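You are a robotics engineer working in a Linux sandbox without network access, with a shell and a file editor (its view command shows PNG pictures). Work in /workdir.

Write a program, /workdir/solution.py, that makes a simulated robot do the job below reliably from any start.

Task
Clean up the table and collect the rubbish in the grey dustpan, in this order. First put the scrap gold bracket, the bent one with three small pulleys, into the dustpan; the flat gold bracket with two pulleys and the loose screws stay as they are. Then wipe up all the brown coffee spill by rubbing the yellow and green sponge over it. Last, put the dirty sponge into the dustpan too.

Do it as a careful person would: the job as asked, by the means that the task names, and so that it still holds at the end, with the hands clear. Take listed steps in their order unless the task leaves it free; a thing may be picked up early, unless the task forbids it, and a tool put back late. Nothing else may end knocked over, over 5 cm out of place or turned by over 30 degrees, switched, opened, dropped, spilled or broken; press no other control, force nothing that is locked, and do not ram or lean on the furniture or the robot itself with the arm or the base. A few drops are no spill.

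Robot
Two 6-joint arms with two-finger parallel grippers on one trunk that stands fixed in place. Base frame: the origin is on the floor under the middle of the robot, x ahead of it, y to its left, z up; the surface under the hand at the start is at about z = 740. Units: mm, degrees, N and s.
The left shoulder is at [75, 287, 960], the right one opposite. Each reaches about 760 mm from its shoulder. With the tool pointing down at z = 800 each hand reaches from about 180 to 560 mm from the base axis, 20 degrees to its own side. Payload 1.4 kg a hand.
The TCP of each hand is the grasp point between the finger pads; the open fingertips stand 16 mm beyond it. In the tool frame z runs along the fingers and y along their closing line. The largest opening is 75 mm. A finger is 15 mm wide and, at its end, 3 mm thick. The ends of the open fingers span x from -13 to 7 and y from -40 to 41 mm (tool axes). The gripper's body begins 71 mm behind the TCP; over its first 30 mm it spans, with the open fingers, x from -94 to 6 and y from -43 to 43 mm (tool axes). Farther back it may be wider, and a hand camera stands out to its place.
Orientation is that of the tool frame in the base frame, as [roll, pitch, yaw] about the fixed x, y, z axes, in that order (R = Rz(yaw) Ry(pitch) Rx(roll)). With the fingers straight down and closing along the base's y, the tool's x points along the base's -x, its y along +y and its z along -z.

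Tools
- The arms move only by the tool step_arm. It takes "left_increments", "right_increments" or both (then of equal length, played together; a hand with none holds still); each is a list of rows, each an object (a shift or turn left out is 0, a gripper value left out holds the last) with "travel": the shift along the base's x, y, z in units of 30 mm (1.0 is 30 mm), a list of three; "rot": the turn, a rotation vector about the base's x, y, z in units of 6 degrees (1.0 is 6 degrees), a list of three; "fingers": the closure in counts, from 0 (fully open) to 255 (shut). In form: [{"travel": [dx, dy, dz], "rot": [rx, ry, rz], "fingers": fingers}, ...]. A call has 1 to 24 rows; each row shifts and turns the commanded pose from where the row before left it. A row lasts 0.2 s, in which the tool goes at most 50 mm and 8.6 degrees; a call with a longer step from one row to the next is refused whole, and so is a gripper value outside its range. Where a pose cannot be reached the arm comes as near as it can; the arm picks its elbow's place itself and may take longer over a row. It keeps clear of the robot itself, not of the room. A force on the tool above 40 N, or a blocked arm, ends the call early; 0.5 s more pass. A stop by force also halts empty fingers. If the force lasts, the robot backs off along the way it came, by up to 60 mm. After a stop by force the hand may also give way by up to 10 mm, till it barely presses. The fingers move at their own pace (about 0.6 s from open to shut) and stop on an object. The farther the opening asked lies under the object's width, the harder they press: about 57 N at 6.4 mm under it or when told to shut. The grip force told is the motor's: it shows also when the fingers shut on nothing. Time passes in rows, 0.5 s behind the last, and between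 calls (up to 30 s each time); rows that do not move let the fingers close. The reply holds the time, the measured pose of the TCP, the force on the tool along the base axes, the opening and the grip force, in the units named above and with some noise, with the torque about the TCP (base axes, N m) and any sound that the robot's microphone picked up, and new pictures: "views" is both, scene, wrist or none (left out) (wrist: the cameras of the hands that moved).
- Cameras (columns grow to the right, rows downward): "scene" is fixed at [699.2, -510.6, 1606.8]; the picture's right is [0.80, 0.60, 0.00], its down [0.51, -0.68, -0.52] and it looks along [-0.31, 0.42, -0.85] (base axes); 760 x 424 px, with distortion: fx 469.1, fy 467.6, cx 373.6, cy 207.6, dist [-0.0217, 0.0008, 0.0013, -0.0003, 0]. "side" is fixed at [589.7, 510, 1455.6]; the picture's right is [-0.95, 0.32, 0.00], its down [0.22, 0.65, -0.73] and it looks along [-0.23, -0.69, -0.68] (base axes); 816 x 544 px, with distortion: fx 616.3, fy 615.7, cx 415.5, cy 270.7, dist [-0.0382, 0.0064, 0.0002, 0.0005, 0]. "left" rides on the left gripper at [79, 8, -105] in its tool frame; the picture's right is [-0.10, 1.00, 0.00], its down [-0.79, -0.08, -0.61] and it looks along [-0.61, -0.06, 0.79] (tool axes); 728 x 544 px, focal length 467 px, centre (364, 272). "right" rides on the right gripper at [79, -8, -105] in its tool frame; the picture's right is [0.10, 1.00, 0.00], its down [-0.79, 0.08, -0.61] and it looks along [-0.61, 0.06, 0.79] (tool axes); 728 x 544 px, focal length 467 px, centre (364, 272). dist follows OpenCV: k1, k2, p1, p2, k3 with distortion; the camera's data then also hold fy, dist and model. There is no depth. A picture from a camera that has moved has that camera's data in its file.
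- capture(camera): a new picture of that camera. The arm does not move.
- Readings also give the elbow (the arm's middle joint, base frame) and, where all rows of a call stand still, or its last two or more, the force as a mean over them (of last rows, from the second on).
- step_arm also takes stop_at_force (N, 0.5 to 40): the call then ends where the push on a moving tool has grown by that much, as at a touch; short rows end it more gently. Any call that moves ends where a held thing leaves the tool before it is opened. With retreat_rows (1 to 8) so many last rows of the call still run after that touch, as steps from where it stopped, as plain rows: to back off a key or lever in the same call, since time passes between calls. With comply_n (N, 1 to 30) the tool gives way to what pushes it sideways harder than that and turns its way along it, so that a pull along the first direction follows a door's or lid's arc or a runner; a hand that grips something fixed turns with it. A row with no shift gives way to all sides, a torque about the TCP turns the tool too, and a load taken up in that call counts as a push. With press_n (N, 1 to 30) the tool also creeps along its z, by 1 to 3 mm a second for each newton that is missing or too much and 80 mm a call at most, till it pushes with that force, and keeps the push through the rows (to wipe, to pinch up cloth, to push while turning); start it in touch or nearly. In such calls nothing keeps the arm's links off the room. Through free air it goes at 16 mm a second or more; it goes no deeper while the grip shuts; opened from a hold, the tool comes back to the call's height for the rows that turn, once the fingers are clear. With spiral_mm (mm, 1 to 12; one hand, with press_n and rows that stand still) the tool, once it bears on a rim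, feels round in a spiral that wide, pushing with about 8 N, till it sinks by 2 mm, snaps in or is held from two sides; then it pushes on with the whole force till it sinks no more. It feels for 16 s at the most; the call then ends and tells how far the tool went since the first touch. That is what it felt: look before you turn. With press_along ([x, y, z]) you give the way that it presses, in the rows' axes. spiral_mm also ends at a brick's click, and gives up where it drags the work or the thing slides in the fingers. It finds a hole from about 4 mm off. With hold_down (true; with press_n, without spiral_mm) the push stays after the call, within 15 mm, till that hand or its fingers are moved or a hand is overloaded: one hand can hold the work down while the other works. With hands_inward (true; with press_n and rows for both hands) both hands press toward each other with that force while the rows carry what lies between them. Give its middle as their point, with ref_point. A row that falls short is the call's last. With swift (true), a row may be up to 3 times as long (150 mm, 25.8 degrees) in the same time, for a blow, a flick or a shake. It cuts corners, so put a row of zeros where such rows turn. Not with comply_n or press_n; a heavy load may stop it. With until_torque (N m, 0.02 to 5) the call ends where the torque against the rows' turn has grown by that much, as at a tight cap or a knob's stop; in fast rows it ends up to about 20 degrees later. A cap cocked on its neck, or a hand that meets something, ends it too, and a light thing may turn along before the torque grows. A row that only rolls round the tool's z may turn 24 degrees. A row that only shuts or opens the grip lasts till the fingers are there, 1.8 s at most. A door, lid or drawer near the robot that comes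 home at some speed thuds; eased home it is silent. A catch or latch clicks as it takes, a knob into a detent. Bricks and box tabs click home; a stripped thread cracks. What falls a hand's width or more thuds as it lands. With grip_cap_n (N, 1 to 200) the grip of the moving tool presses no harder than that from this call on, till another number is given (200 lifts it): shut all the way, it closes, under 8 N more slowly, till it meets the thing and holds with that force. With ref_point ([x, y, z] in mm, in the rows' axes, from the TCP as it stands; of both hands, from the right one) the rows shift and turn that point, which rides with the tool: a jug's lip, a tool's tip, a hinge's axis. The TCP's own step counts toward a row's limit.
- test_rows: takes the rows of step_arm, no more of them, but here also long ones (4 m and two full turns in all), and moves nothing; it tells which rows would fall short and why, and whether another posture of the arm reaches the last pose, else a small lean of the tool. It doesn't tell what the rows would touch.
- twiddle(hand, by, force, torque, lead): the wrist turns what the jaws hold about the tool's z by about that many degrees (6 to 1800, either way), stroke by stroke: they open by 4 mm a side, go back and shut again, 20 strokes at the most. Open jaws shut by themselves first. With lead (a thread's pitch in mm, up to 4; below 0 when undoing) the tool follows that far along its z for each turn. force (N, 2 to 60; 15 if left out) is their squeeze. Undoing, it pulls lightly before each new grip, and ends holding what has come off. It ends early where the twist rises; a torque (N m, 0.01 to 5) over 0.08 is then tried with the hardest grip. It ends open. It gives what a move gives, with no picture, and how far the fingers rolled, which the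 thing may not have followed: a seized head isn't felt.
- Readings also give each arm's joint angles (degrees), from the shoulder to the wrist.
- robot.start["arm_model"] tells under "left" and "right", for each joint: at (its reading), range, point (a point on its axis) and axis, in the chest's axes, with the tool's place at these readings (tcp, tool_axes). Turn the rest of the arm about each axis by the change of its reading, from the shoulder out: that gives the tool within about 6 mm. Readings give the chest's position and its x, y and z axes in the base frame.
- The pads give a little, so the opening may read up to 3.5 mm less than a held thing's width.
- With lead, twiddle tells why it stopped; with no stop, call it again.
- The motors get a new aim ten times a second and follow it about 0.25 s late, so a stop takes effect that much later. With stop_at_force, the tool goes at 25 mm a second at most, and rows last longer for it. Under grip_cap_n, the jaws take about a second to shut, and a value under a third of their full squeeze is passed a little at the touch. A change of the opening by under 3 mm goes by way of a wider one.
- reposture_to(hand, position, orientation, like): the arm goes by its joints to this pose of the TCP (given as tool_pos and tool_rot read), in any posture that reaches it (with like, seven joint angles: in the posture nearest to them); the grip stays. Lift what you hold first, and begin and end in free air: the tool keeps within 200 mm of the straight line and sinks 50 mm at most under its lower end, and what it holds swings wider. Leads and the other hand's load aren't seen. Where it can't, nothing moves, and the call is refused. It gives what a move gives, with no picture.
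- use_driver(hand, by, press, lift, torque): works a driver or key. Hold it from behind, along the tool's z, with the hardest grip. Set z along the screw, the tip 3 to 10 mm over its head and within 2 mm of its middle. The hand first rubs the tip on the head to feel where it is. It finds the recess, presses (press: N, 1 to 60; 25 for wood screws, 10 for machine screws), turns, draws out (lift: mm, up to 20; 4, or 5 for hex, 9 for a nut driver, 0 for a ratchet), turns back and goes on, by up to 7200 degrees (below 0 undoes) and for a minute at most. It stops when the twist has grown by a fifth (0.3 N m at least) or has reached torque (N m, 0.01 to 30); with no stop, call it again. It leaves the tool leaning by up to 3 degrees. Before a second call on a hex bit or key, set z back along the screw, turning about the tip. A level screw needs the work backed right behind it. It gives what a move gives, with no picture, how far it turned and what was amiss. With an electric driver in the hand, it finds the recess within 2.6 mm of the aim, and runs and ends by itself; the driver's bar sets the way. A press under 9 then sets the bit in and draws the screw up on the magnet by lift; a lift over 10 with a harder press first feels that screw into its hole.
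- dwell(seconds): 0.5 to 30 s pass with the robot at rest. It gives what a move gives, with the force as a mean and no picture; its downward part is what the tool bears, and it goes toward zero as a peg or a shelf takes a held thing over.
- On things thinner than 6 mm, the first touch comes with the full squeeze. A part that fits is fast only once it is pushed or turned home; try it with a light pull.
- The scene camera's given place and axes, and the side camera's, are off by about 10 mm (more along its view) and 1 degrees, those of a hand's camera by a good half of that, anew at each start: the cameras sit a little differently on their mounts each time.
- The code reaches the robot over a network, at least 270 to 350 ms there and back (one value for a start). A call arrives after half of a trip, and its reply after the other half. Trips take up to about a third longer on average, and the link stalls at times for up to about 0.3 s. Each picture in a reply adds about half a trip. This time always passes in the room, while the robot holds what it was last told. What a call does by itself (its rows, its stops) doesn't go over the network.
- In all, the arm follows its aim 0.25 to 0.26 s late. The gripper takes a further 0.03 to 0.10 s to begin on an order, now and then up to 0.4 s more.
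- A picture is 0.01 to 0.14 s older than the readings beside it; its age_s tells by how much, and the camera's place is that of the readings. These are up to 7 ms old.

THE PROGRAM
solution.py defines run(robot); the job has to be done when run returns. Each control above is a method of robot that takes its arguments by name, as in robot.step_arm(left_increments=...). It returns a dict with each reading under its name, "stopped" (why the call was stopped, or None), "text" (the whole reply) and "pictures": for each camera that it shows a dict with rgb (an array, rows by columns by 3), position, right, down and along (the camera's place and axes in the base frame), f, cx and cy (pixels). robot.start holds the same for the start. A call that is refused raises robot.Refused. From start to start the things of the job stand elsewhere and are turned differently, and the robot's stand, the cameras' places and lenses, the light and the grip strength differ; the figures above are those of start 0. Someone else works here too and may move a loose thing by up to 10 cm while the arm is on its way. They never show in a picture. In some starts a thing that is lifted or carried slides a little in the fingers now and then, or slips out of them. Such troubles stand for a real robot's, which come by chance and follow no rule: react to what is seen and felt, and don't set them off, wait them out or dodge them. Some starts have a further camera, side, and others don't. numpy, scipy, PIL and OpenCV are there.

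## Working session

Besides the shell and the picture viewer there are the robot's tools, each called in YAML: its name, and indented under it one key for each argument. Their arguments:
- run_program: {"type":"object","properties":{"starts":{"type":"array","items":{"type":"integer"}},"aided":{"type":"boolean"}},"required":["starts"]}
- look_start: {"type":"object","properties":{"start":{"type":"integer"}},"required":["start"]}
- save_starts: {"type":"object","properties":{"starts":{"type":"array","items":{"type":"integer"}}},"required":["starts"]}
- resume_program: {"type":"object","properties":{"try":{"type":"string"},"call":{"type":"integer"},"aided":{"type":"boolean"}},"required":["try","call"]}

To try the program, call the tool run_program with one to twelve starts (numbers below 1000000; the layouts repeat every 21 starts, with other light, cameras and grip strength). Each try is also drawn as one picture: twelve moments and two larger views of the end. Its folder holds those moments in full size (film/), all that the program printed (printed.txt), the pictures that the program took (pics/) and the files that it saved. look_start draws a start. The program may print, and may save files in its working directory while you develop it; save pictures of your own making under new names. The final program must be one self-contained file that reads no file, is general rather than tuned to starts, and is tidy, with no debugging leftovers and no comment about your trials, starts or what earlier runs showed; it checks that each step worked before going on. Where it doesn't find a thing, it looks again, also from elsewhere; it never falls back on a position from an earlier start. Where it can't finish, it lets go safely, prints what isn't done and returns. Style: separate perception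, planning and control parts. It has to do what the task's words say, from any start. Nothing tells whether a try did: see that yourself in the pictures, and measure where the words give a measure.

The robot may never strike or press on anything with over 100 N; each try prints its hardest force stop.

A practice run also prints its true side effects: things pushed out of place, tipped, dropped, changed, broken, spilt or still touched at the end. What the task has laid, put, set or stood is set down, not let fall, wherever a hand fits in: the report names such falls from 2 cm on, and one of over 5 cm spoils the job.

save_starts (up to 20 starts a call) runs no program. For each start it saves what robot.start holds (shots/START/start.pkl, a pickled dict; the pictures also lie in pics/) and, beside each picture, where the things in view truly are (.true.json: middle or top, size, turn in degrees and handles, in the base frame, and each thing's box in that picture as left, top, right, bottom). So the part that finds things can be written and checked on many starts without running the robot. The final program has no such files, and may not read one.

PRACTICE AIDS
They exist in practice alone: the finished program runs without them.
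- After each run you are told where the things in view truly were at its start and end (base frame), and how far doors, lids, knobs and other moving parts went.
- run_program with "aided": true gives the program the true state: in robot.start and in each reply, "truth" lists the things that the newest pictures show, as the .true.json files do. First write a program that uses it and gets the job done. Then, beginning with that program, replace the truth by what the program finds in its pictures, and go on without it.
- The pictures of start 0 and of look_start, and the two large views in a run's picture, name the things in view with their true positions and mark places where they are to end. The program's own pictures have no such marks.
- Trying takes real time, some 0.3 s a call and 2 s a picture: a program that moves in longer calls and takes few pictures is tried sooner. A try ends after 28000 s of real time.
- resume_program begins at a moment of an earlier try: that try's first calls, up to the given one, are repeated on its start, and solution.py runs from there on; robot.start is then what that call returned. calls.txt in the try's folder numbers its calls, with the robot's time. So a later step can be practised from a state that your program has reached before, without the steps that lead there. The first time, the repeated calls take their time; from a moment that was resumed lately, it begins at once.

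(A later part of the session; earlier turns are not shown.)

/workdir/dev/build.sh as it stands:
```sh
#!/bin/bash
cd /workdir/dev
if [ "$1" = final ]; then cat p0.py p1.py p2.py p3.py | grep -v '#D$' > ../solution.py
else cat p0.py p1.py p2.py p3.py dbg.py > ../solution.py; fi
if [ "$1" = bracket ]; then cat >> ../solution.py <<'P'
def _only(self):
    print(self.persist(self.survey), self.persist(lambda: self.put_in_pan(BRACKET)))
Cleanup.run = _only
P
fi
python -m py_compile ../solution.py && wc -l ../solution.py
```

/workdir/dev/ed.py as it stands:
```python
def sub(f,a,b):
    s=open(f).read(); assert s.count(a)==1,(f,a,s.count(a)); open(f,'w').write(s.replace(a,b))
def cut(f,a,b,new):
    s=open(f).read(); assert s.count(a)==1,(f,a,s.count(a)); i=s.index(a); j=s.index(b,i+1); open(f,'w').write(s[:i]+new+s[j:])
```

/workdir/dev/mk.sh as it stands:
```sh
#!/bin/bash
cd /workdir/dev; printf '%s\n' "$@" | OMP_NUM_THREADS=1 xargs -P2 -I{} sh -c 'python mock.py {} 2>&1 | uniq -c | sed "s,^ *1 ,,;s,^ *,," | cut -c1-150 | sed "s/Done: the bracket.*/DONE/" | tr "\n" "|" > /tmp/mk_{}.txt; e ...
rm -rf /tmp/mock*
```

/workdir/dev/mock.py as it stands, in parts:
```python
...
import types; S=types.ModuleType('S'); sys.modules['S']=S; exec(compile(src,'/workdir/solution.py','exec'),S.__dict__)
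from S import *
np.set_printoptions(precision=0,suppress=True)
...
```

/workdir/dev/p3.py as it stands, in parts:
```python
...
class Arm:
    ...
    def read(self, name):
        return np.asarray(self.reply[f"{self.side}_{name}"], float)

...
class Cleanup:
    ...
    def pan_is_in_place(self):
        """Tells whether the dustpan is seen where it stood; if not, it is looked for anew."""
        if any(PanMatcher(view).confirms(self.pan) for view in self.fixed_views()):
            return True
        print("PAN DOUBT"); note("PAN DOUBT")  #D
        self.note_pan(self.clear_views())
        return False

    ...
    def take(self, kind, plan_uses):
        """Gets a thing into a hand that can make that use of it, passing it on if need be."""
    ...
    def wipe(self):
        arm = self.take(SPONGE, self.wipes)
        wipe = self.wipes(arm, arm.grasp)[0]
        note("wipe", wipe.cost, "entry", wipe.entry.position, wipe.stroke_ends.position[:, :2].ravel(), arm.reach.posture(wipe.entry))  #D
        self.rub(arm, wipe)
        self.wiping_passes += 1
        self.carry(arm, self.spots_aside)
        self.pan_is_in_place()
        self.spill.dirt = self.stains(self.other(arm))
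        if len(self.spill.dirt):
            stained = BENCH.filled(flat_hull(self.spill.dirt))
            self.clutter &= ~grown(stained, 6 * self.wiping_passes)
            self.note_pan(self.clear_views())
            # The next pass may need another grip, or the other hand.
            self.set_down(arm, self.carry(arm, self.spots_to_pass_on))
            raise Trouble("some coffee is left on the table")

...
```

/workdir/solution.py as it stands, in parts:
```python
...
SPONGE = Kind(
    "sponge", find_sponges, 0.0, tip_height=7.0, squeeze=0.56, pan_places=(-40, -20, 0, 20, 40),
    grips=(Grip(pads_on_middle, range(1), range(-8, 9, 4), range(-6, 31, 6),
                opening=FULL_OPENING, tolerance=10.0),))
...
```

View /workdir/dev/pics/a.png

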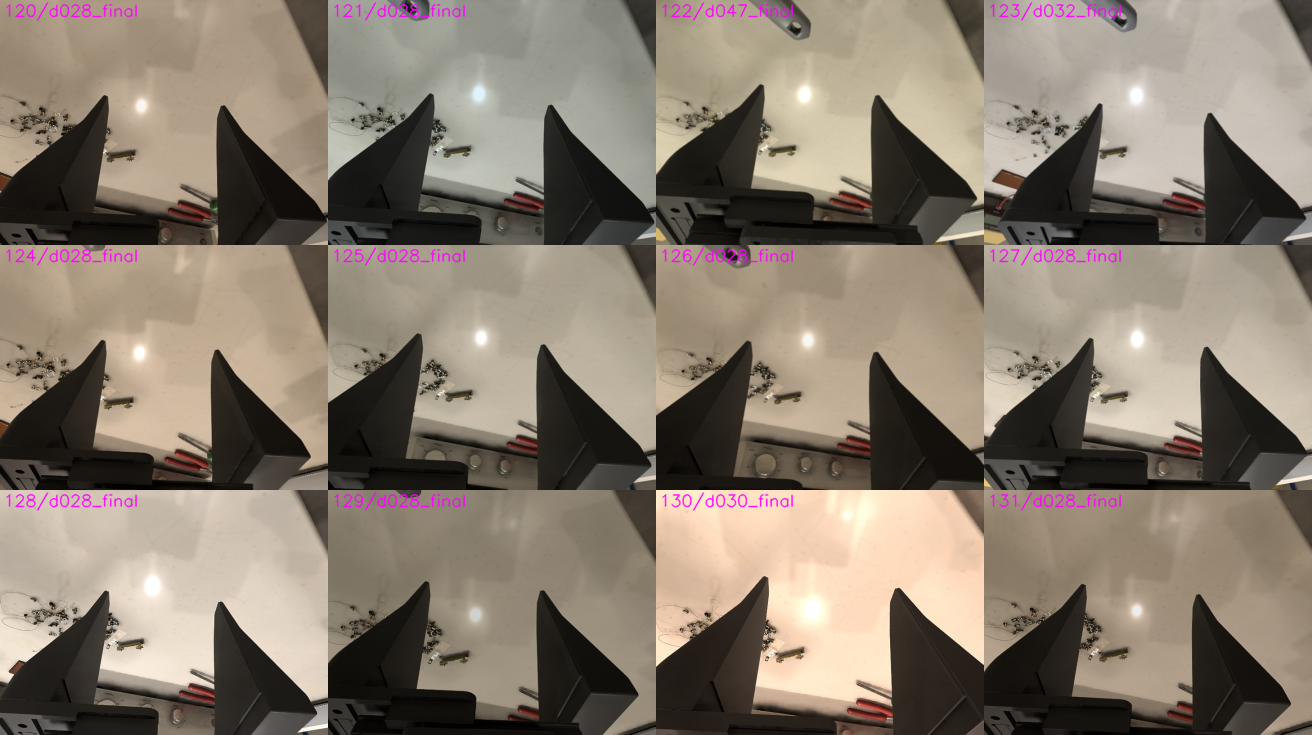

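```bash
cd /workdir/dev; cat > e.py <<'E'
from ed import *
sub('p3.py','''        arm = self.take(SPONGE, self.wipes)
''','''        arm = self.take(SPONGE, self.wipes)
        if not self.pan_is_in_place():
            arm = self.take(SPONGE, self.wipes)
''')
E
python e.py; ./build.sh final; awk 'length>100' ../solution.py; grep -n -E '#D|note\(|check\(|trace\(|show_|open\(|pickle|truth' ../solution.py; python -m pyflakes ../solution.py 2>&1 | head; python - <<'E'
import ast,re,collections
s=open('/workdir/solution.py').read(); t=ast.parse(s)
c=collections.Counter(re.findall(r'\w+',s))
names=[n.name for n in ast.walk(t) if isinstance(n,(ast.FunctionDef,ast.ClassDef))]+[x.id for n in t.body if isinstance(n,ast.Assign) for x in ast.walk(n.targets[0]) if isinstance(x,ast.Name)]
print('unused',[n for n in names if c[n]<2])
E
grep -n '^\s*#' ../solution.py | grep -v -- '-----' | cut -c1-130; sed -i 's/^from S import \*/from S import *\nnote=getattr(S,"note",lambda *a:0)/' mock.py; ./mk.sh 1 4:noside,slipW 6:moveB,moveS 9:nosponge 11:slipQ 12:movePan,slipP
```

```text
1793 ../solution.py
python3.13: No module named pyflakes
unused ['__getitem__']
21:# The arm's links, and places on the hand in tool axes.
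28:# The edges of a finger's pad: outward normal and distance from the TCP.
32:# Cuts through a finger: z, least x, greatest x, thickness.
38:# The bent bracket's outline is wider than this, the flat one's slimmer.
40:# Its sheet metal as ranges of x, y and z: first the square tube at one end, then that tube's lug.
47:# The tilts and rolls in which it can come to rest.
51:# The dustpan in its own axes: x runs from the handle to the lip, z up from the table.
56:# Leaning fingers skid outward on the bench; going this last stretch straight down makes up for it.
66:# The gap left to the dustpan's handle; it narrows with each pass that leaves coffee under it.
68:# How far under the table's surface the soft arm is aimed while it rubs.
76:# Geometry
325:# Perception
488:    # Shadows are slightly warmer than the lit table; the second term cancels that.
530:        # The scouring pad's green is a bluish one, though less so in deep shade.
805:# Planning
927:        # A cord is too fine to be seen whole; it may run on beside whatever is seen.
1010:        # The end that is not held swings as the fingers close, and would drag a cord along.
1069:        # Brushed from the side the handle swings a little; pushed on its end it would shift the
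1070:        # pan. So strokes that come close to it go straight in and out again.
1169:# Control
1176:# A fit that breaks down on a poor picture is a setback like any other.
1256:        # The robot reports a loss also when a thing merely settles between the fingers.
1397:    # ---- Looking and getting about
1502:    # ---- Picking up and setting down
1543:        # Its apparent size tells its distance, which is weighed against the hand's height.
1618:    # ---- What can be done with a grasp
1673:    # ---- The steps of the job
1741:            # The next pass may need another grip, or the other hand.
== 1|DONE|calls 208 dirt 0 {'B': ([ 42., -71.]), 'S': ([44., 19.])} fall {'B': 5, 'S': 5} panhits 0 swing 0 unused set() 29s|
== 4:noside,slipW|DONE|calls 218 dirt 0 {'B': ([ 46., -69.]), 'S': ([46., 20.])} fall {'B': 5, 'S': 5} panhits 0 swing 0 unused {'noside'} 33s|
== 6:moveB,moveS|30   shake|DONE|calls 311 dirt 0 {'B': ([ 48., -67.]), 'S': ([46., 21.])} fall {'B': 5, 'S': 5} panhits 0 swing 0 unused set() 50s|
== 9:nosponge|Not done: wipe up the coffee; put the sponge into the dustpan (the sponge was not found).|calls 259 dirt 1161 {'B': ([ 46., -57.]), 'S': ([1862.,  -38.])} fall {'B': 5} panhits 0 swing 0 unused {'nosponge'} 28s|
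== 11:slipQ|DONE|calls 241 dirt 0 {'B': ([47., 56.]), 'S': ([ 47., -39.])} fall {'B': 5, 'S': 5} panhits 0 swing 0 unused set() 41s|
== 12:movePan,slipP|DONE|calls 239 dirt 0 {'B': ([46., 48.]), 'S': ([ 44., -42.])} fall {'B': 5, 'S': 5} panhits 0 swing 0 unused set() 32s|
```

```bash
cd /workdir/dev; mkdir -p bak/v069; cp p?.py dbg.py bak/v069/; cp ../solution.py bak/v069/final.py
```

```text
(no output)
```

run_program:
  starts: [132,133,134,135,136,137,138,139,140,141,142,143]

```text
start 132: the program ran to its end; ended at 336 s after 203 calls; force stops 0; side effects: none; picture: runs/069_start132/film.png
truly, at the start (base frame, mm): three pulley bracket middle [610.0, -187.0, 753.0], turned 60.0 degrees; dustpan middle [395.0, -282.0, 772.0], turned -90.0 degrees; sponge middle [354.0, 248.0, 756.0]; dial cord pulley middle [598.0, -205.0, 744.0], turned to 0.0 degrees (shut 0.0, open 360.0); dial cord pulley middle [606.0, -191.0, 747.0], turned to -0.0 degrees (shut 0.0, open 360.0); dial cord pulley middle [616.0, -194.0, 756.0], turned to -0.0 degrees (shut 0.0, open 360.0); snapped dial cord middle [597.0, -96.0, 751.0]; sorting tray middle [578.0, -385.0, 750.0], turned -90.0 degrees; 7 mm pan head screw middle [549.0, 3.0, 742.0], turned 179.0 degrees; 8 mm pan head screw middle [556.0, 3.0, 746.0], turned 52.0 degrees; 12.2 mm crowned washer middle [557.0, 2.0, 743.0], turned -19.0 degrees; dial cord spring middle [614.0, -77.0, 742.0], turned -19.0 degrees; dial cord pulley middle [570.0, 72.0, 749.0], turned to -0.0 degrees (shut 0.0, open 360.0); 12.8 mm crowned washer middle [614.0, -54.0, 740.0], turned -56.0 degrees; snapped dial cord middle [650.0, -98.0, 748.0]; two pulley bracket middle [580.0, 60.0, 746.0], turned -90.0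 degrees
truly, at the end (base frame, mm): three pulley bracket middle [337.0, -325.0, 757.0], turned -61.0 degrees; dustpan middle [395.0, -282.0, 772.0], turned -90.0 degrees; sponge middle [432.0, -326.0, 760.0]; dial cord pulley middle [329.0, -327.0, 760.0], turned to 0.2 degrees (shut 0.0, open 360.0); dial cord pulley middle [336.0, -320.0, 751.0], turned to -0.1 degrees (shut 0.0, open 360.0); dial cord pulley middle [328.0, -306.0, 748.0], turned to 0.0 degrees (shut 0.0, open 360.0); cross screwdriver middle [555.0, 310.0, 755.0], turned -82.0 degrees; parts scale tare button middle [364.0, 595.0, 759.0], slid to -0.0 (shut 0.0, open 2.0); sorting tray middle [578.0, -385.0, 750.0], turned -90.0 degrees; pliers middle [622.0, 353.0, 748.0], turned 105.0 degrees; receiver power button middle [652.0, 405.0, 790.0], slid to -0.0 (shut 0.0, open 2.0); parts scale middle [450.0, 650.0, 749.0], turned -90.0 degrees; receiver band knob middle [688.0, 296.0, 790.0], turned to 0.0 degrees (shut 0.0, open 120.0); dial cord pulley middle [570.0, 72.0, 749.0], turned to -0.0 degrees (shut 0.0, open 360.0); 6 mm pan head screw middle [596.0, -109.0, 742.0], turned -158.0 degrees; snapped dial cord middle [597.0, -96.0, 751.0]
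truly, parts that move: dial cord pulley turns from 0 (shut) to 360 (open) degrees: 0 at the start, 0 to 0 on the way, 0 at the end; dial cord pulley turns from 0 (shut) to 360 (open) degrees: -0 at the start, -0 to -0 on the way, -0 at the end; dial cord pulley turns from 0 (shut) to 360 (open) degrees: -0 at the start, -0 to -0 on the way, -0 at the end; dial cord pulley turns from 0 (shut) to 360 (open) degrees: -0 at the start, -0 to -0 on the way, -0 at the end; dial cord pulley turns from 0 (shut) to 360 (open) degrees: -0 at the start, -0 to -0 on the way, -0 at the end; dial cord pulley turns from 0 (shut) to 360 (open) degrees: -0 at the start, -0 to 0.2 on the way, 0.2 at the end; parts scale tare button slides from 0 (shut) to 2 (open) mm: -0 at the start, -0 to -0 on the way, -0 at the end; receiver power button slides from 0 (shut) to 2 (open) mm: -0 at the start, -0 to -0 on the way, -0 at the end
Done: the bracket and the sponge lie in the dustpan and the coffee is wiped up.

start 133: the program ran to its end; ended at 348 s after 202 calls; force stops 0; side effects: none; picture: runs/069_start133/film.png
truly, at the start (base frame, mm): three pulley bracket middle [573.0, -140.0, 753.0], turned 130.0 degrees; dustpan middle [395.0, -232.0, 772.0], turned -90.0 degrees; sponge middle [343.0, 256.0, 756.0]; dial cord pulley middle [581.0, -137.0, 756.0], turned to -0.0 degrees (shut 0.0, open 360.0); dial cord pulley middle [576.0, -145.0, 747.0], turned to -0.0 degrees (shut 0.0, open 360.0); 7 mm pan head screw middle [542.0, 27.0, 742.0], turned -39.0 degrees; 8 mm pan head screw middle [556.0, 53.0, 746.0], turned 52.0 degrees; dial cord pulley middle [570.0, 122.0, 749.0], turned to -0.0 degrees (shut 0.0, open 360.0); 12.2 mm crowned washer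 middle [557.0, 52.0, 743.0], turned -19.0 degrees; dial cord pulley middle [586.0, -158.0, 744.0], turned to 0.0 degrees (shut 0.0, open 360.0); two pulley bracket middle [579.0, 110.0, 746.0], turned -90.0 degrees; sorting tray middle [578.0, -335.0, 750.0], turned -90.0 degrees; dial pointer carriage middle [588.0, 79.0, 747.0], turned -86.0 degrees; 13 mm flat washer middle [573.0, 29.0, 740.0], turned -39.0 degrees; dial cord pulley middle [599.0, 101.0, 749.0], turned to -0.0 degrees (shut 0.0, open 360.0); snapped dial cord middle [597.0, -46.0, 751.0]
truly, at the end (base frame, mm): three pulley bracket middle [328.0, -280.0, 757.0], turned -62.0 degrees; dustpan middle [399.0, -230.0, 772.0], turned -90.0 degrees; sponge middle [420.0, -279.0, 760.0]; dial cord pulley middle [319.0, -281.0, 760.0], turned to 0.5 degrees (shut 0.0, open 360.0); dial cord pulley middle [327.0, -274.0, 751.0], turned to 0.4 degrees (shut 0.0, open 360.0); dial cord pulley middle [320.0, -260.0, 748.0], turned to -3.8 degrees (shut 0.0, open 360.0); cross screwdriver middle [555.0, 360.0, 755.0], turned -82.0 degrees; sorting tray middle [578.0, -335.0, 750.0], turned -90.0 degrees; parts scale tare button middle [364.0, 645.0, 759.0], slid to -0.0 (shut 0.0, open 2.0); pliers middle [622.0, 403.0, 748.0], turned 105.0 degrees; dial cord pulley middle [570.0, 122.0, 749.0], turned to -0.0 degrees (shut 0.0, open 360.0); two pulley bracket middle [579.0, 110.0, 746.0], turned -90.0 degrees; receiver band knob middle [688.0, 346.0, 790.0], turned to 0.0 degrees (shut 0.0, open 120.0); 5 mm pan head screw middle [554.0, 59.0, 742.0], turned -162.0 degrees; 7 mm pan head screw middle [549.0, 53.0, 742.0], turned 179.0 degrees; dial cord pulley middle [599.0, 101.0, 749.0], turned to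 -0.0 degrees (shut 0.0, open 360.0)
truly, parts that move: dial cord pulley turns from 0 (shut) to 360 (open) degrees: -0 at the start, -0 to -0 on the way, -0 at the end; dial cord pulley turns from 0 (shut) to 360 (open) degrees: -0 at the start, -0 to -0 on the way, -0 at the end; dial cord pulley turns from 0 (shut) to 360 (open) degrees: -0 at the start, -0 to -0 on the way, -0 at the end; dial cord pulley turns from 0 (shut) to 360 (open) degrees: 0 at the start, 0 to 0 on the way, 0 at the end; dial cord pulley turns from 0 (shut) to 360 (open) degrees: -0 at the start, -0 to -0 on the way, -0 at the end; dial cord pulley turns from 0 (shut) to 360 (open) degrees: -0 at the start, -0 to 0.5 on the way, 0.5 at the end; parts scale tare button slides from 0 (shut) to 2 (open) mm: -0 at the start, -0 to -0 on the way, -0 at the end; receiver band knob turns from 0 (shut) to 120 (open) degrees: 0 at the start, 0 to 0 on the way, 0 at the end
Done: the bracket and the sponge lie in the dustpan and the coffee is wiped up.

start 134: the program ran to its end; ended at 361 s after 210 calls; force stops 0; side effects: none; picture: runs/069_start134/film.png
truly, at the start (base frame, mm): three pulley bracket middle [677.0, -112.0, 753.0], turned -44.0 degrees; dustpan middle [445.0, -232.0, 772.0], turned -90.0 degrees; sponge middle [432.0, 188.0, 756.0]
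truly, at the end (base frame, mm): three pulley bracket middle [505.0, -273.0, 757.0], turned -27.0 degrees; dustpan middle [447.0, -235.0, 772.0], turned -90.0 degrees; sponge middle [411.0, -270.0, 760.0]; dial cord pulley middle [499.0, -279.0, 760.0], turned to 0.3 degrees (shut 0.0, open 360.0); dial cord pulley middle [487.0, -261.0, 748.0], turned to -21.4 degrees (shut 0.0, open 360.0); dial cord pulley middle [501.0, -269.0, 751.0], turned to -0.1 degrees (shut 0.0, open 360.0); cross screwdriver middle [605.0, 360.0, 755.0], turned -82.0 degrees; sorting tray middle [628.0, -335.0, 750.0], turned -90.0 degrees; pliers middle [672.0, 403.0, 748.0], turned 105.0 degrees; dial cord pulley middle [620.0, 122.0, 749.0], turned to -0.0 degrees (shut 0.0, open 360.0)
truly, parts that move: dial cord pulley turns from 0 (shut) to 360 (open) degrees: -0 at the start, -0 to -0 on the way, -0 at the end; dial cord pulley turns from 0 (shut) to 360 (open) degrees: -0 at the start, -0 to -0 on the way, -0 at the end; dial cord pulley turns from 0 (shut) to 360 (open) degrees: 1.7 at the start, 1.7 to 5.1 on the way, 5.1 at the end; dial cord pulley turns from 0 (shut) to 360 (open) degrees: 0 at the start, 0 to 0 on the way, 0 at the end; dial cord pulley turns from 0 (shut) to 360 (open) degrees: -0 at the start, -0 to -0 on the way, -0 at the end; dial cord pulley turns from 0 (shut) to 360 (open) degrees: -0 at the start, -0 to 0.3 on the way, 0.3 at the end; dial cord pulley turns from 0 (shut) to 360 (open) degrees: -0 at the start, -0 to -0 on the way, -0 at the end; dial cord pulley turns from 0 (shut) to 360 (open) degrees: -0 at the start, -0 to -0 on the way, -0 at the end
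Done: the bracket and the sponge lie in the dustpan and the coffee is wiped up.

start 135: the program ran to its end; ended at 335 s after 202 calls; force stops 0; side effects: none; picture: runs/069_start135/film.png
truly, at the start (base frame, mm): three pulley bracket middle [590.0, -138.0, 753.0], turned -112.0 degrees; dustpan middle [434.0, -361.0, 772.0], turned 89.0 degrees; sponge middle [504.0, 225.0, 756.0]; dial cord pulley middle [620.0, 72.0, 749.0], turned to -0.0 degrees (shut 0.0, open 360.0); dial cord pulley middle [583.0, -132.0, 756.0], turned to -0.0 degrees (shut 0.0, open 360.0); two pulley bracket middle [630.0, 60.0, 746.0], turned -90.0 degrees; 13 mm flat washer middle [623.0, -21.0, 740.0], turned -39.0 degrees; dial pointer carriage middle [638.0, 29.0, 747.0], turned -86.0 degrees
truly, at the end (base frame, mm): three pulley bracket middle [383.0, -315.0, 757.0], turned -109.0 degrees; dustpan middle [434.0, -361.0, 772.0], turned 89.0 degrees; sponge middle [481.0, -316.0, 760.0]; dial cord pulley middle [376.0, -309.0, 760.0], turned to 41.5 degrees (shut 0.0, open 360.0); dial cord pulley middle [386.0, -310.0, 751.0], turned to -0.0 degrees (shut 0.0, open 360.0); dial cord pulley middle [392.0, -295.0, 748.0], turned to -0.1 degrees (shut 0.0, open 360.0); parts scale tare button middle [414.0, 595.0, 759.0], slid to -0.0 (shut 0.0, open 2.0); cross screwdriver middle [605.0, 310.0, 755.0], turned -82.0 degrees; sorting tray middle [628.0, -385.0, 750.0], turned -90.0 degrees; parts scale middle [500.0, 650.0, 749.0], turned -90.0 degrees
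truly, parts that move: dial cord pulley turns from 0 (shut) to 360 (open) degrees: -0 at the start, -0 to -0 on the way, -0 at the end; dial cord pulley turns from 0 (shut) to 360 (open) degrees: -0 at the start, -0 to -0 on the way, -0 at the end; dial cord pulley turns from 0 (shut) to 360 (open) degrees: 0 at the start, 0 to 0 on the way, 0 at the end; dial cord pulley turns from 0 (shut) to 360 (open) degrees: -0 at the start, -0 to -0 on the way, -0 at the end; parts scale tare button slides from 0 (shut) to 2 (open) mm: -0 at the start, -0 to -0 on the way, -0 at the end; dial cord pulley turns from 0 (shut) to 360 (open) degrees: -0 at the start, -0 to -0 on the way, -0 at the end; dial cord pulley turns from 0 (shut) to 360 (open) degrees: -0 at the start, -0 to -0 on the way, -0 at the end; dial cord pulley turns from 0 (shut) to 360 (open) degrees: 11.7 at the start, 11.7 to 11.7 on the way, 11.7 at the end
Done: the bracket and the sponge lie in the dustpan and the coffee is wiped up.

start 136: the program ran to its end; ended at 362 s after 205 calls; force stops 0; side effects: none; picture: runs/069_start136/film.png
truly, at the start (base frame, mm): three pulley bracket middle [643.0, -216.0, 753.0], turned 153.0 degrees; dustpan middle [426.0, -273.0, 772.0], turned 91.0 degrees; sponge middle [466.0, 157.0, 756.0]; 7 mm pan head screw middle [592.0, -23.0, 742.0], turned -39.0 degrees; 7 mm pan head screw middle [598.0, -22.0, 742.0], turned -36.0 degrees; 5 mm pan head screw middle [592.0, -11.0, 742.0], turned 93.0 degrees; 5 mm pan head screw middle [604.0, -26.0, 742.0], turned 119.0 degrees; 5 mm pan head screw middle [599.0, -10.0, 742.0], turned 68.0 degrees; 5 mm pan head screw middle [603.0, -19.0, 742.0], turned 174.0 degrees; 7 mm pan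 head screw middle [604.0, -14.0, 742.0], turned 114.0 degrees; 5 mm pan head screw middle [620.0, -55.0, 742.0], turned 107.0 degrees; 7 mm pan head screw middle [599.0, 3.0, 742.0], turned 179.0 degrees; 6 mm pan head screw middle [612.0, -21.0, 742.0], turned -112.0 degrees; 8 mm pan head screw middle [606.0, 3.0, 746.0], turned 52.0 degrees; split washer middle [629.0, -66.0, 740.0], turned -28.0 degrees; 7 mm pan head screw middle [627.0, -55.0, 742.0], turned 147.0 degrees
truly, at the end (base frame, mm): three pulley bracket middle [483.0, -231.0, 757.0], turned 119.0 degrees; dustpan middle [426.0, -273.0, 772.0], turned 91.0 degrees; sponge middle [387.0, -225.0, 760.0]; dial cord pulley middle [484.0, -237.0, 751.0], turned to 0.2 degrees (shut 0.0, open 360.0); dial cord pulley middle [491.0, -230.0, 760.0], turned to 921.9 degrees (shut 0.0, open 360.0); dial cord pulley middle [491.0, -251.0, 748.0], turned to -0.3 degrees (shut 0.0, open 360.0); parts scale tare button middle [414.0, 595.0, 759.0], slid to -0.0 (shut 0.0, open 2.0); cross screwdriver middle [605.0, 310.0, 755.0], turned -82.0 degrees; sorting tray middle [628.0, -385.0, 750.0], turned -90.0 degrees; parts scale middle [500.0, 650.0, 749.0], turned -90.0 degrees
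truly, parts that move: dial cord pulley turns from 0 (shut) to 360 (open) degrees: -0 at the start, -0 to -0 on the way, -0 at the end; dial cord pulley turns from 0 (shut) to 360 (open) degrees: -0 at the start, -0 to -0 on the way, -0 at the end; dial cord pulley turns from 0 (shut) to 360 (open) degrees: -0 at the start, -0 to -0 on the way, -0 at the end; dial cord pulley turns from 0 (shut) to 360 (open) degrees: -0 at the start, -0 to -0 on the way, -0 at the end; parts scale tare button slides from 0 (shut) to 2 (open) mm: -0 at the start, -0 to -0 on the way, -0 at the end; dial cord pulley turns from 0 (shut) to 360 (open) degrees: 0 at the start, 0 to 0 on the way, 0 at the end; dial cord pulley turns from 0 (shut) to 360 (open) degrees: 8.5 at the start, 8.5 to 13.3 on the way, 13.3 at the end; dial cord pulley turns from 0 (shut) to 360 (open) degrees: 0 at the start, 0 to 0 on the way, 0 at the end
Done: the bracket and the sponge lie in the dustpan and the coffee is wiped up.

start 137: the program ran to its end; ended at 365 s after 205 calls; force stops 0; side effects: none; picture: runs/069_start137/film.png
truly, at the start (base frame, mm): three pulley bracket middle [538.0, -91.0, 753.0], turned -156.0 degrees; dustpan middle [373.0, -377.0, 772.0], turned 83.0 degrees; sponge middle [406.0, 307.0, 756.0]; dial cord pulley middle [537.0, -82.0, 756.0], turned to -0.0 degrees (shut 0.0, open 360.0); dial cord pulley middle [558.0, -84.0, 744.0], turned to 0.0 degrees (shut 0.0, open 360.0); dial cord pulley middle [570.0, 122.0, 749.0], turned to -0.0 degrees (shut 0.0, open 360.0); two pulley bracket middle [579.0, 110.0, 746.0], turned -90.0 degrees; dial pointer carriage middle [588.0, 79.0, 747.0], turned -86.0 degrees; dial cord pulley middle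 [599.0, 101.0, 749.0], turned to -0.0 degrees (shut 0.0, open 360.0); snapped dial cord middle [597.0, -46.0, 751.0]; sorting tray middle [578.0, -335.0, 750.0], turned -90.0 degrees; 12.8 mm crowned washer middle [611.0, 48.0, 740.0], turned -73.0 degrees; dial cord spring middle [614.0, -27.0, 742.0], turned -19.0 degrees; 12.8 mm crowned washer middle [614.0, -4.0, 740.0], turned -56.0 degrees
truly, at the end (base frame, mm): three pulley bracket middle [326.0, -333.0, 757.0], turned -167.0 degrees; dustpan middle [373.0, -377.0, 772.0], turned 83.0 degrees; sponge middle [421.0, -336.0, 760.0]; dial cord pulley middle [327.0, -325.0, 760.0], turned to 35.1 degrees (shut 0.0, open 360.0); dial cord pulley middle [332.0, -333.0, 751.0], turned to 0.1 degrees (shut 0.0, open 360.0); dial cord pulley middle [347.0, -330.0, 748.0], turned to 0.1 degrees (shut 0.0, open 360.0); cross screwdriver middle [555.0, 360.0, 755.0], turned -82.0 degrees; sorting tray middle [578.0, -335.0, 750.0], turned -90.0 degrees; parts scale tare button middle [364.0, 645.0, 759.0], slid to -0.0 (shut 0.0, open 2.0); pliers middle [622.0, 403.0, 748.0], turned 105.0 degrees; dial cord pulley middle [570.0, 122.0, 749.0], turned to -0.0 degrees (shut 0.0, open 360.0); two pulley bracket middle [579.0, 110.0, 746.0], turned -90.0 degrees; 5 mm pan head screw middle [554.0, 59.0, 742.0], turned -162.0 degrees; 7 mm pan head screw middle [549.0, 53.0, 742.0], turned 179.0 degrees; dial cord pulley middle [599.0, 101.0, 749.0], turned to -0.0 degrees (shut 0.0, open 360.0)
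truly, parts that move: dial cord pulley turns from 0 (shut) to 360 (open) degrees: -0 at the start, -0 to -0 on the way, -0 at the end; dial cord pulley turns from 0 (shut) to 360 (open) degrees: 0 at the start, 0 to 0 on the way, 0 at the end; dial cord pulley turns from 0 (shut) to 360 (open) degrees: -0 at the start, -0 to -0 on the way, -0 at the end; dial cord pulley turns from 0 (shut) to 360 (open) degrees: -0 at the start, -0 to -0 on the way, -0 at the end; parts scale tare button slides from 0 (shut) to 2 (open) mm: -0 at the start, -0 to -0 on the way, -0 at the end; receiver band knob turns from 0 (shut) to 120 (open) degrees: 0 at the start, 0 to 0 on the way, 0 at the end; dial cord pulley turns from 0 (shut) to 360 (open) degrees: -0 at the start, -0 to -0 on the way, -0 at the end; dial cord pulley turns from 0 (shut) to 360 (open) degrees: -0 at the start, -0 to -0 on the way, -0 at the end
Done: the bracket and the sponge lie in the dustpan and the coffee is wiped up.

start 138: the program ran to its end; ended at 353 s after 206 calls; force stops 0; side effects: none; picture: runs/069_start138/film.png
truly, at the start (base frame, mm): three pulley bracket middle [613.0, -81.0, 753.0], turned -81.0 degrees; dustpan middle [409.0, -422.0, 772.0], turned 89.0 degrees; sponge middle [468.0, 269.0, 756.0]; dial cord pulley middle [604.0, -79.0, 756.0], turned to -0.0 degrees (shut 0.0, open 360.0); dial cord pulley middle [620.0, 172.0, 749.0], turned to -0.0 degrees (shut 0.0, open 360.0); 13 mm flat washer middle [623.0, 79.0, 740.0], turned -39.0 degrees; dial cord pulley middle [611.0, -60.0, 744.0], turned to 0.0 degrees (shut 0.0, open 360.0); two pulley bracket middle [630.0, 160.0, 746.0], turned -90.0 degrees; dial pointer carriage middle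 [638.0, 129.0, 747.0], turned -86.0 degrees; dial cord pulley middle [650.0, 151.0, 749.0], turned to -0.0 degrees (shut 0.0, open 360.0); snapped dial cord middle [647.0, 4.0, 751.0]; 12.8 mm crowned washer middle [661.0, 98.0, 740.0], turned -73.0 degrees; sorting tray middle [628.0, -285.0, 750.0], turned -90.0 degrees; 12.8 mm crowned washer middle [664.0, 46.0, 740.0], turned -56.0 degrees; dial cord spring middle [664.0, 23.0, 742.0], turned -19.0 degrees
truly, at the end (base frame, mm): three pulley bracket middle [477.0, -377.0, 757.0], turned 158.0 degrees; dustpan middle [409.0, -422.0, 772.0], turned 89.0 degrees; sponge middle [382.0, -372.0, 760.0]; dial cord pulley middle [483.0, -371.0, 760.0], turned to 863.0 degrees (shut 0.0, open 360.0); dial cord pulley middle [482.0, -381.0, 751.0], turned to 0.4 degrees (shut 0.0, open 360.0); dial cord pulley middle [496.0, -387.0, 748.0], turned to -1.7 degrees (shut 0.0, open 360.0); cross screwdriver middle [605.0, 410.0, 755.0], turned -82.0 degrees; sorting tray middle [628.0, -285.0, 750.0], turned -90.0 degrees; dial cord pulley middle [620.0, 172.0, 749.0], turned to -0.0 degrees (shut 0.0, open 360.0); parts scale tare button middle [414.0, 695.0, 759.0], slid to -0.0 (shut 0.0, open 2.0); two pulley bracket middle [630.0, 160.0, 746.0], turned -90.0 degrees; 7 mm pan head screw middle [599.0, 103.0, 742.0], turned 179.0 degrees; 5 mm pan head screw middle [604.0, 109.0, 742.0], turned -162.0 degrees
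truly, parts that move: dial cord pulley turns from 0 (shut) to 360 (open) degrees: -0 at the start, -0 to -0 on the way, -0 at the end; dial cord pulley turns from 0 (shut) to 360 (open) degrees: -0 at the start, -0 to -0 on the way, -0 at the end; dial cord pulley turns from 0 (shut) to 360 (open) degrees: 0 at the start, 0 to 0 on the way, 0 at the end; dial cord pulley turns from 0 (shut) to 360 (open) degrees: -0 at the start, -0 to -0 on the way, -0 at the end; dial cord pulley turns from 0 (shut) to 360 (open) degrees: -0 at the start, -0 to -0 on the way, -0 at the end; dial cord pulley turns from 0 (shut) to 360 (open) degrees: -0 at the start, -0 to -0 on the way, -0 at the end; parts scale tare button slides from 0 (shut) to 2 (open) mm: -0 at the start, -0 to -0 on the way, -0 at the end; dial cord pulley turns from 0 (shut) to 360 (open) degrees: 860 at the start, 860 to 860 on the way, 860 at the end
Done: the bracket and the sponge lie in the dustpan and the coffee is wiped up.

start 139: the program ran to its end; ended at 352 s after 207 calls; force stops 0; side effects: none; picture: runs/069_start139/film.png
truly, at the start (base frame, mm): three pulley bracket middle [604.0, -140.0, 753.0], turned 94.0 degrees; dustpan middle [445.0, -232.0, 772.0], turned -90.0 degrees; sponge middle [428.0, 301.0, 756.0]; dial cord pulley middle [620.0, 122.0, 749.0], turned to -0.0 degrees (shut 0.0, open 360.0); two pulley bracket middle [630.0, 110.0, 746.0], turned -90.0 degrees; 13 mm flat washer middle [623.0, 29.0, 740.0], turned -39.0 degrees
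truly, at the end (base frame, mm): three pulley bracket middle [514.0, -269.0, 757.0], turned 116.0 degrees; dustpan middle [450.0, -231.0, 772.0], turned -90.0 degrees; sponge middle [438.0, -273.0, 760.0]; dial cord pulley middle [522.0, -268.0, 760.0], turned to -0.0 degrees (shut 0.0, open 360.0); dial cord pulley middle [515.0, -275.0, 751.0], turned to 0.5 degrees (shut 0.0, open 360.0); dial cord pulley middle [521.0, -289.0, 748.0], turned to 0.0 degrees (shut 0.0, open 360.0); parts scale tare button middle [414.0, 645.0, 759.0], slid to -0.0 (shut 0.0, open 2.0); sorting tray middle [628.0, -335.0, 750.0], turned -90.0 degrees
truly, parts that move: dial cord pulley turns from 0 (shut) to 360 (open) degrees: -0 at the start, -0 to -0 on the way, -0 at the end; dial cord pulley turns from 0 (shut) to 360 (open) degrees: 0 at the start, 0 to 0 on the way, 0 at the end; dial cord pulley turns from 0 (shut) to 360 (open) degrees: -0 at the start, -0 to -0 on the way, -0 at the end; dial cord pulley turns from 0 (shut) to 360 (open) degrees: -0 at the start, -0 to -0 on the way, -0 at the end; dial cord pulley turns from 0 (shut) to 360 (open) degrees: -0 at the start, -0 to -0 on the way, -0 at the end; dial cord pulley turns from 0 (shut) to 360 (open) degrees: -0 at the start, -0 to -0 on the way, -0 at the end; parts scale tare button slides from 0 (shut) to 2 (open) mm: -0 at the start, -0 to -0 on the way, -0 at the end; dial cord pulley turns from 0 (shut) to 360 (open) degrees: -0.2 at the start, -0.2 to -0.2 on the way, -0.2 at the end
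Done: the bracket and the sponge lie in the dustpan and the coffee is wiped up.

start 140: the program ran to its end; ended at 341 s after 204 calls; force stops 0; side effects: none; picture: runs/069_start140/film.png
truly, at the start (base frame, mm): three pulley bracket middle [614.0, -187.0, 753.0], turned -80.0 degrees; dustpan middle [445.0, -282.0, 772.0], turned -90.0 degrees; sponge middle [467.0, 212.0, 756.0]; dial cord pulley middle [605.0, -186.0, 756.0], turned to -0.0 degrees (shut 0.0, open 360.0); dial cord pulley middle [612.0, -166.0, 744.0], turned to 0.0 degrees (shut 0.0, open 360.0); dial cord pulley middle [620.0, 72.0, 749.0], turned to -0.0 degrees (shut 0.0, open 360.0); snapped dial cord middle [647.0, -96.0, 751.0]; 13 mm flat washer middle [623.0, -21.0, 740.0], turned -39.0 degrees; two pulley bracket middle [630.0, 60.0, 746.0], turned -90.0 degrees
truly, at the end (base frame, mm): three pulley bracket middle [498.0, -322.0, 757.0], turned -82.0 degrees; dustpan middle [444.0, -282.0, 772.0], turned -90.0 degrees; sponge middle [408.0, -324.0, 760.0]; dial cord pulley middle [490.0, -320.0, 760.0], turned to 6.1 degrees (shut 0.0, open 360.0); dial cord pulley middle [497.0, -301.0, 748.0], turned to -0.1 degrees (shut 0.0, open 360.0); parts scale tare button middle [414.0, 595.0, 759.0], slid to -0.0 (shut 0.0, open 2.0); cross screwdriver middle [605.0, 310.0, 755.0], turned -82.0 degrees; sorting tray middle [628.0, -385.0, 750.0], turned -90.0 degrees; parts scale middle [500.0, 650.0, 749.0], turned -90.0 degrees; pliers middle [672.0, 353.0, 748.0], turned 105.0 degrees
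truly, parts that move: dial cord pulley turns from 0 (shut) to 360 (open) degrees: -0 at the start, -0 to -0 on the way, -0 at the end; dial cord pulley turns from 0 (shut) to 360 (open) degrees: 0 at the start, 0 to 0 on the way, 0 at the end; dial cord pulley turns from 0 (shut) to 360 (open) degrees: -0 at the start, -0 to -0 on the way, -0 at the end; dial cord pulley turns from 0 (shut) to 360 (open) degrees: -0 at the start, -0 to -0 on the way, -0 at the end; dial cord pulley turns from 0 (shut) to 360 (open) degrees: -0 at the start, -0 to -0 on the way, -0 at the end; parts scale tare button slides from 0 (shut) to 2 (open) mm: -0 at the start, -0 to -0 on the way, -0 at the end; dial cord pulley turns from 0 (shut) to 360 (open) degrees: -0 at the start, -0 to -0 on the way, -0 at the end; dial cord pulley turns from 0 (shut) to 360 (open) degrees: 7.5 at the start, 7.5 to 8 on the way, 8 at the end
Done: the bracket and the sponge lie in the dustpan and the coffee is wiped up.

start 141: the program ran to its end; ended at 359 s after 206 calls; force stops 0; side effects: none; picture: runs/069_start141/film.png
truly, at the start (base frame, mm): three pulley bracket middle [568.0, -143.0, 753.0], turned -123.0 degrees; dustpan middle [373.0, -339.0, 772.0], turned 98.0 degrees; sponge middle [480.0, 141.0, 756.0]; dial cord pulley middle [563.0, -136.0, 756.0], turned to -0.0 degrees (shut 0.0, open 360.0); sorting tray middle [578.0, -335.0, 750.0], turned -90.0 degrees; 8 mm pan head screw middle [556.0, 53.0, 746.0], turned 52.0 degrees; 12.2 mm crowned washer middle [557.0, 52.0, 743.0], turned -19.0 degrees; dial cord pulley middle [581.0, -126.0, 744.0], turned to 0.0 degrees (shut 0.0, open 360.0); dial cord pulley middle [570.0, 122.0, 749.0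], turned to -0.0 degrees (shut 0.0, open 360.0); 13 mm flat washer middle [573.0, 29.0, 740.0], turned -39.0 degrees; two pulley bracket middle [580.0, 110.0, 746.0], turned -90.0 degrees; dial pointer carriage middle [588.0, 79.0, 747.0], turned -86.0 degrees; dial cord pulley middle [600.0, 101.0, 749.0], turned to -0.0 degrees (shut 0.0, open 360.0); snapped dial cord middle [597.0, -46.0, 751.0]; 12.8 mm crowned washer middle [611.0, 48.0, 740.0], turned -73.0 degrees; 12.8 mm crowned washer middle [614.0, -4.0, 740.0], turned -56.0 degrees
truly, at the end (base frame, mm): three pulley bracket middle [420.0, -286.0, 757.0], turned -170.0 degrees; dustpan middle [373.0, -339.0, 772.0], turned 98.0 degrees; sponge middle [345.0, -296.0, 760.0]; dial cord pulley middle [422.0, -278.0, 760.0], turned to -0.1 degrees (shut 0.0, open 360.0); dial cord pulley middle [426.0, -287.0, 751.0], turned to 0.1 degrees (shut 0.0, open 360.0); dial cord pulley middle [442.0, -284.0, 748.0], turned to -0.0 degrees (shut 0.0, open 360.0); cross screwdriver middle [555.0, 360.0, 755.0], turned -82.0 degrees; sorting tray middle [578.0, -335.0, 750.0], turned -90.0 degrees; parts scale tare button middle [364.0, 645.0, 759.0], slid to -0.0 (shut 0.0, open 2.0); pliers middle [622.0, 403.0, 748.0], turned 105.0 degrees; dial cord pulley middle [570.0, 122.0, 749.0], turned to -0.0 degrees (shut 0.0, open 360.0); receiver power button middle [652.0, 455.0, 790.0], slid to -0.0 (shut 0.0, open 2.0); two pulley bracket middle [580.0, 110.0, 746.0], turned -90.0 degrees; receiver band knob middle [688.0, 346.0, 790.0], turned to 0.0 degrees (shut 0.0, open 120.0); dial cord pulley middle [600.0, 101.0, 749.0], turned to -0.0 degrees (shut 0.0, open 360.0); 7 mm pan head screw middle [549.0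, 53.0, 742.0], turned 179.0 degrees
truly, parts that move: dial cord pulley turns from 0 (shut) to 360 (open) degrees: -0 at the start, -0 to -0 on the way, -0 at the end; dial cord pulley turns from 0 (shut) to 360 (open) degrees: 0 at the start, 0 to 0 on the way, 0 at the end; dial cord pulley turns from 0 (shut) to 360 (open) degrees: -0 at the start, -0 to -0 on the way, -0 at the end; dial cord pulley turns from 0 (shut) to 360 (open) degrees: -0 at the start, -0 to -0 on the way, -0 at the end; dial cord pulley turns from 0 (shut) to 360 (open) degrees: -0 at the start, -0.1 to -0 on the way, -0.1 at the end; parts scale tare button slides from 0 (shut) to 2 (open) mm: -0 at the start, -0 to -0 on the way, -0 at the end; dial cord pulley turns from 0 (shut) to 360 (open) degrees: -0 at the start, -0 to -0 on the way, -0 at the end; receiver power button slides from 0 (shut) to 2 (open) mm: -0 at the start, -0 to -0 on the way, -0 at the end
Done: the bracket and the sponge lie in the dustpan and the coffee is wiped up.

start 142: the program ran to its end; ended at 363 s after 206 calls; force stops 0; side effects: none; picture: runs/069_start142/film.png
truly, at the start (base frame, mm): three pulley bracket middle [615.0, -150.0, 753.0], turned 36.0 degrees; dustpan middle [445.0, -232.0, 772.0], turned -90.0 degrees; sponge middle [450.0, 152.0, 756.0]; dial cord pulley middle [597.0, -161.0, 744.0], turned to 0.0 degrees (shut 0.0, open 360.0); dial cord pulley middle [610.0, -152.0, 747.0], turned to -0.0 degrees (shut 0.0, open 360.0); dial cord pulley middle [617.0, -159.0, 756.0], turned to -0.0 degrees (shut 0.0, open 360.0); 8 mm pan head screw middle [606.0, 53.0, 746.0], turned 52.0 degrees; dial cord pulley middle [620.0, 122.0, 749.0], turned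 to -0.0 degrees (shut 0.0, open 360.0)
truly, at the end (base frame, mm): three pulley bracket middle [498.0, -274.0, 757.0], turned -53.0 degrees; dustpan middle [445.0, -232.0, 772.0], turned -90.0 degrees; sponge middle [407.0, -273.0, 760.0]; dial cord pulley middle [490.0, -276.0, 760.0], turned to 50.8 degrees (shut 0.0, open 360.0); dial cord pulley middle [487.0, -255.0, 748.0], turned to 0.3 degrees (shut 0.0, open 360.0); dial cord pulley middle [496.0, -268.0, 751.0], turned to 0.1 degrees (shut 0.0, open 360.0); cross screwdriver middle [605.0, 360.0, 755.0], turned -82.0 degrees; sorting tray middle [628.0, -335.0, 750.0], turned -90.0 degrees
truly, parts that move: dial cord pulley turns from 0 (shut) to 360 (open) degrees: 0 at the start, 0 to 0 on the way, 0 at the end; dial cord pulley turns from 0 (shut) to 360 (open) degrees: -0 at the start, -0 to -0 on the way, -0 at the end; dial cord pulley turns from 0 (shut) to 360 (open) degrees: -0 at the start, -0 to -0 on the way, -0 at the end; dial cord pulley turns from 0 (shut) to 360 (open) degrees: -0 at the start, -0 to -0 on the way, -0 at the end; dial cord pulley turns from 0 (shut) to 360 (open) degrees: -0 at the start, -0 to -0 on the way, -0 at the end; dial cord pulley turns from 0 (shut) to 360 (open) degrees: -0 at the start, -0 to -0 on the way, -0 at the end; dial cord pulley turns from 0 (shut) to 360 (open) degrees: 48.8 at the start, 48.8 to 50.7 on the way, 50.7 at the end; dial cord pulley turns from 0 (shut) to 360 (open) degrees: -0 at the start, -0 to -0 on the way, -0 at the end
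Done: the bracket and the sponge lie in the dustpan and the coffee is wiped up.

start 143: the program ran to its end; ended at 347 s after 203 calls; force stops 0; side effects: none; picture: runs/069_start143/film.png
truly, at the start (base frame, mm): three pulley bracket middle [621.0, -182.0, 753.0], turned 11.0 degrees; dustpan middle [445.0, -232.0, 772.0], turned -90.0 degrees; sponge middle [380.0, 150.0, 756.0]; dial cord pulley middle [599.0, -185.0, 744.0], turned to 0.0 degrees (shut 0.0, open 360.0); dial cord pulley middle [620.0, -191.0, 756.0], turned to -0.0 degrees (shut 0.0, open 360.0); dial cord pulley middle [615.0, -182.0, 747.0], turned to -0.0 degrees (shut 0.0, open 360.0); 12.2 mm crowned washer middle [607.0, 52.0, 743.0], turned -19.0 degrees; dial cord pulley middle [620.0, 122.0, 749.0], turned to -0.0 degrees (shut 0.0, open 360.0); 13 mm flat washer middle [623.0, 29.0, 740.0], turned -39.0 degrees; two pulley bracket middle [630.0, 110.0, 746.0], turned -90.0 degrees; snapped dial cord middle [647.0, -46.0, 751.0]; dial pointer carriage middle [638.0, 79.0, 747.0], turned -86.0 degrees; sorting tray middle [628.0, -335.0, 750.0], turned -90.0 degrees
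truly, at the end (base frame, mm): three pulley bracket middle [500.0, -262.0, 757.0], turned 99.0 degrees; dustpan middle [445.0, -232.0, 772.0], turned -90.0 degrees; sponge middle [426.0, -266.0, 760.0]; dial cord pulley middle [500.0, -268.0, 751.0], turned to -0.2 degrees (shut 0.0, open 360.0); dial cord pulley middle [509.0, -263.0, 760.0], turned to 15.2 degrees (shut 0.0, open 360.0); dial cord pulley middle [502.0, -283.0, 748.0], turned to 0.0 degrees (shut 0.0, open 360.0); cross screwdriver middle [605.0, 360.0, 755.0], turned -82.0 degrees; sorting tray middle [628.0, -335.0, 750.0], turned -90.0 degrees; parts scale tare button middle [414.0, 645.0, 759.0], slid to -0.0 (shut 0.0, open 2.0); dial cord pulley middle [620.0, 122.0, 749.0], turned to -0.0 degrees (shut 0.0, open 360.0)
truly, parts that move: dial cord pulley turns from 0 (shut) to 360 (open) degrees: 0 at the start, 0 to 0 on the way, 0 at the end; dial cord pulley turns from 0 (shut) to 360 (open) degrees: -0 at the start, -0 to -0 on the way, -0 at the end; dial cord pulley turns from 0 (shut) to 360 (open) degrees: -0 at the start, -0 to -0 on the way, -0 at the end; dial cord pulley turns from 0 (shut) to 360 (open) degrees: -0 at the start, -0 to -0 on the way, -0 at the end; dial cord pulley turns from 0 (shut) to 360 (open) degrees: -0 at the start, -0 to -0 on the way, -0 at the end; dial cord pulley turns from 0 (shut) to 360 (open) degrees: -0 at the start, -0 to -0 on the way, -0 at the end; parts scale tare button slides from 0 (shut) to 2 (open) mm: -0 at the start, -0 to -0 on the way, -0 at the end; dial cord pulley turns from 0 (shut) to 360 (open) degrees: 8.8 at the start, 8.8 to 8.8 on the way, 8.8 at the end
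Done: the bracket and the sponge lie in the dustpan and the coffee is wiped up.
```

```bash
cd /workdir; cmp solution.py dev/bak/v069/final.py && echo same; ls runs | grep '^069'; ls runs/069_start132 runs/069_start132/film; cat dev/mm.py
```

```text
same
069_start132
069_start133
069_start134
069_start135
069_start136
069_start137
069_start138
069_start139
069_start140
069_start141
069_start142
069_start143
runs/069_start132:
calls.txt
film
film.png
pics
printed.txt
solution.py

runs/069_start132/film:
00_0s.png
01_18s.png
02_46s.png
03_55s.png
04_83s.png
05_100s.png
06_128s.png
07_154s.png
08_192s.png
09_230s.png
10_291s.png
11_336s.png
import sys,glob,cv2,os
from mont import mont
fs=[f for p in sys.argv[3:] for f in sorted(glob.glob('/workdir/runs/'+p))]
mont([cv2.resize(cv2.imread(f)[...,::-1],(728,544) if 'plan' not in f else None,fx=728/928,fy=728/928) for f in fs],int(sys.argv[1]),'/workdir/dev/pics/a.png',float(sys.argv[2]),[f.split('_start')[1][:-4] for f in fs])
```

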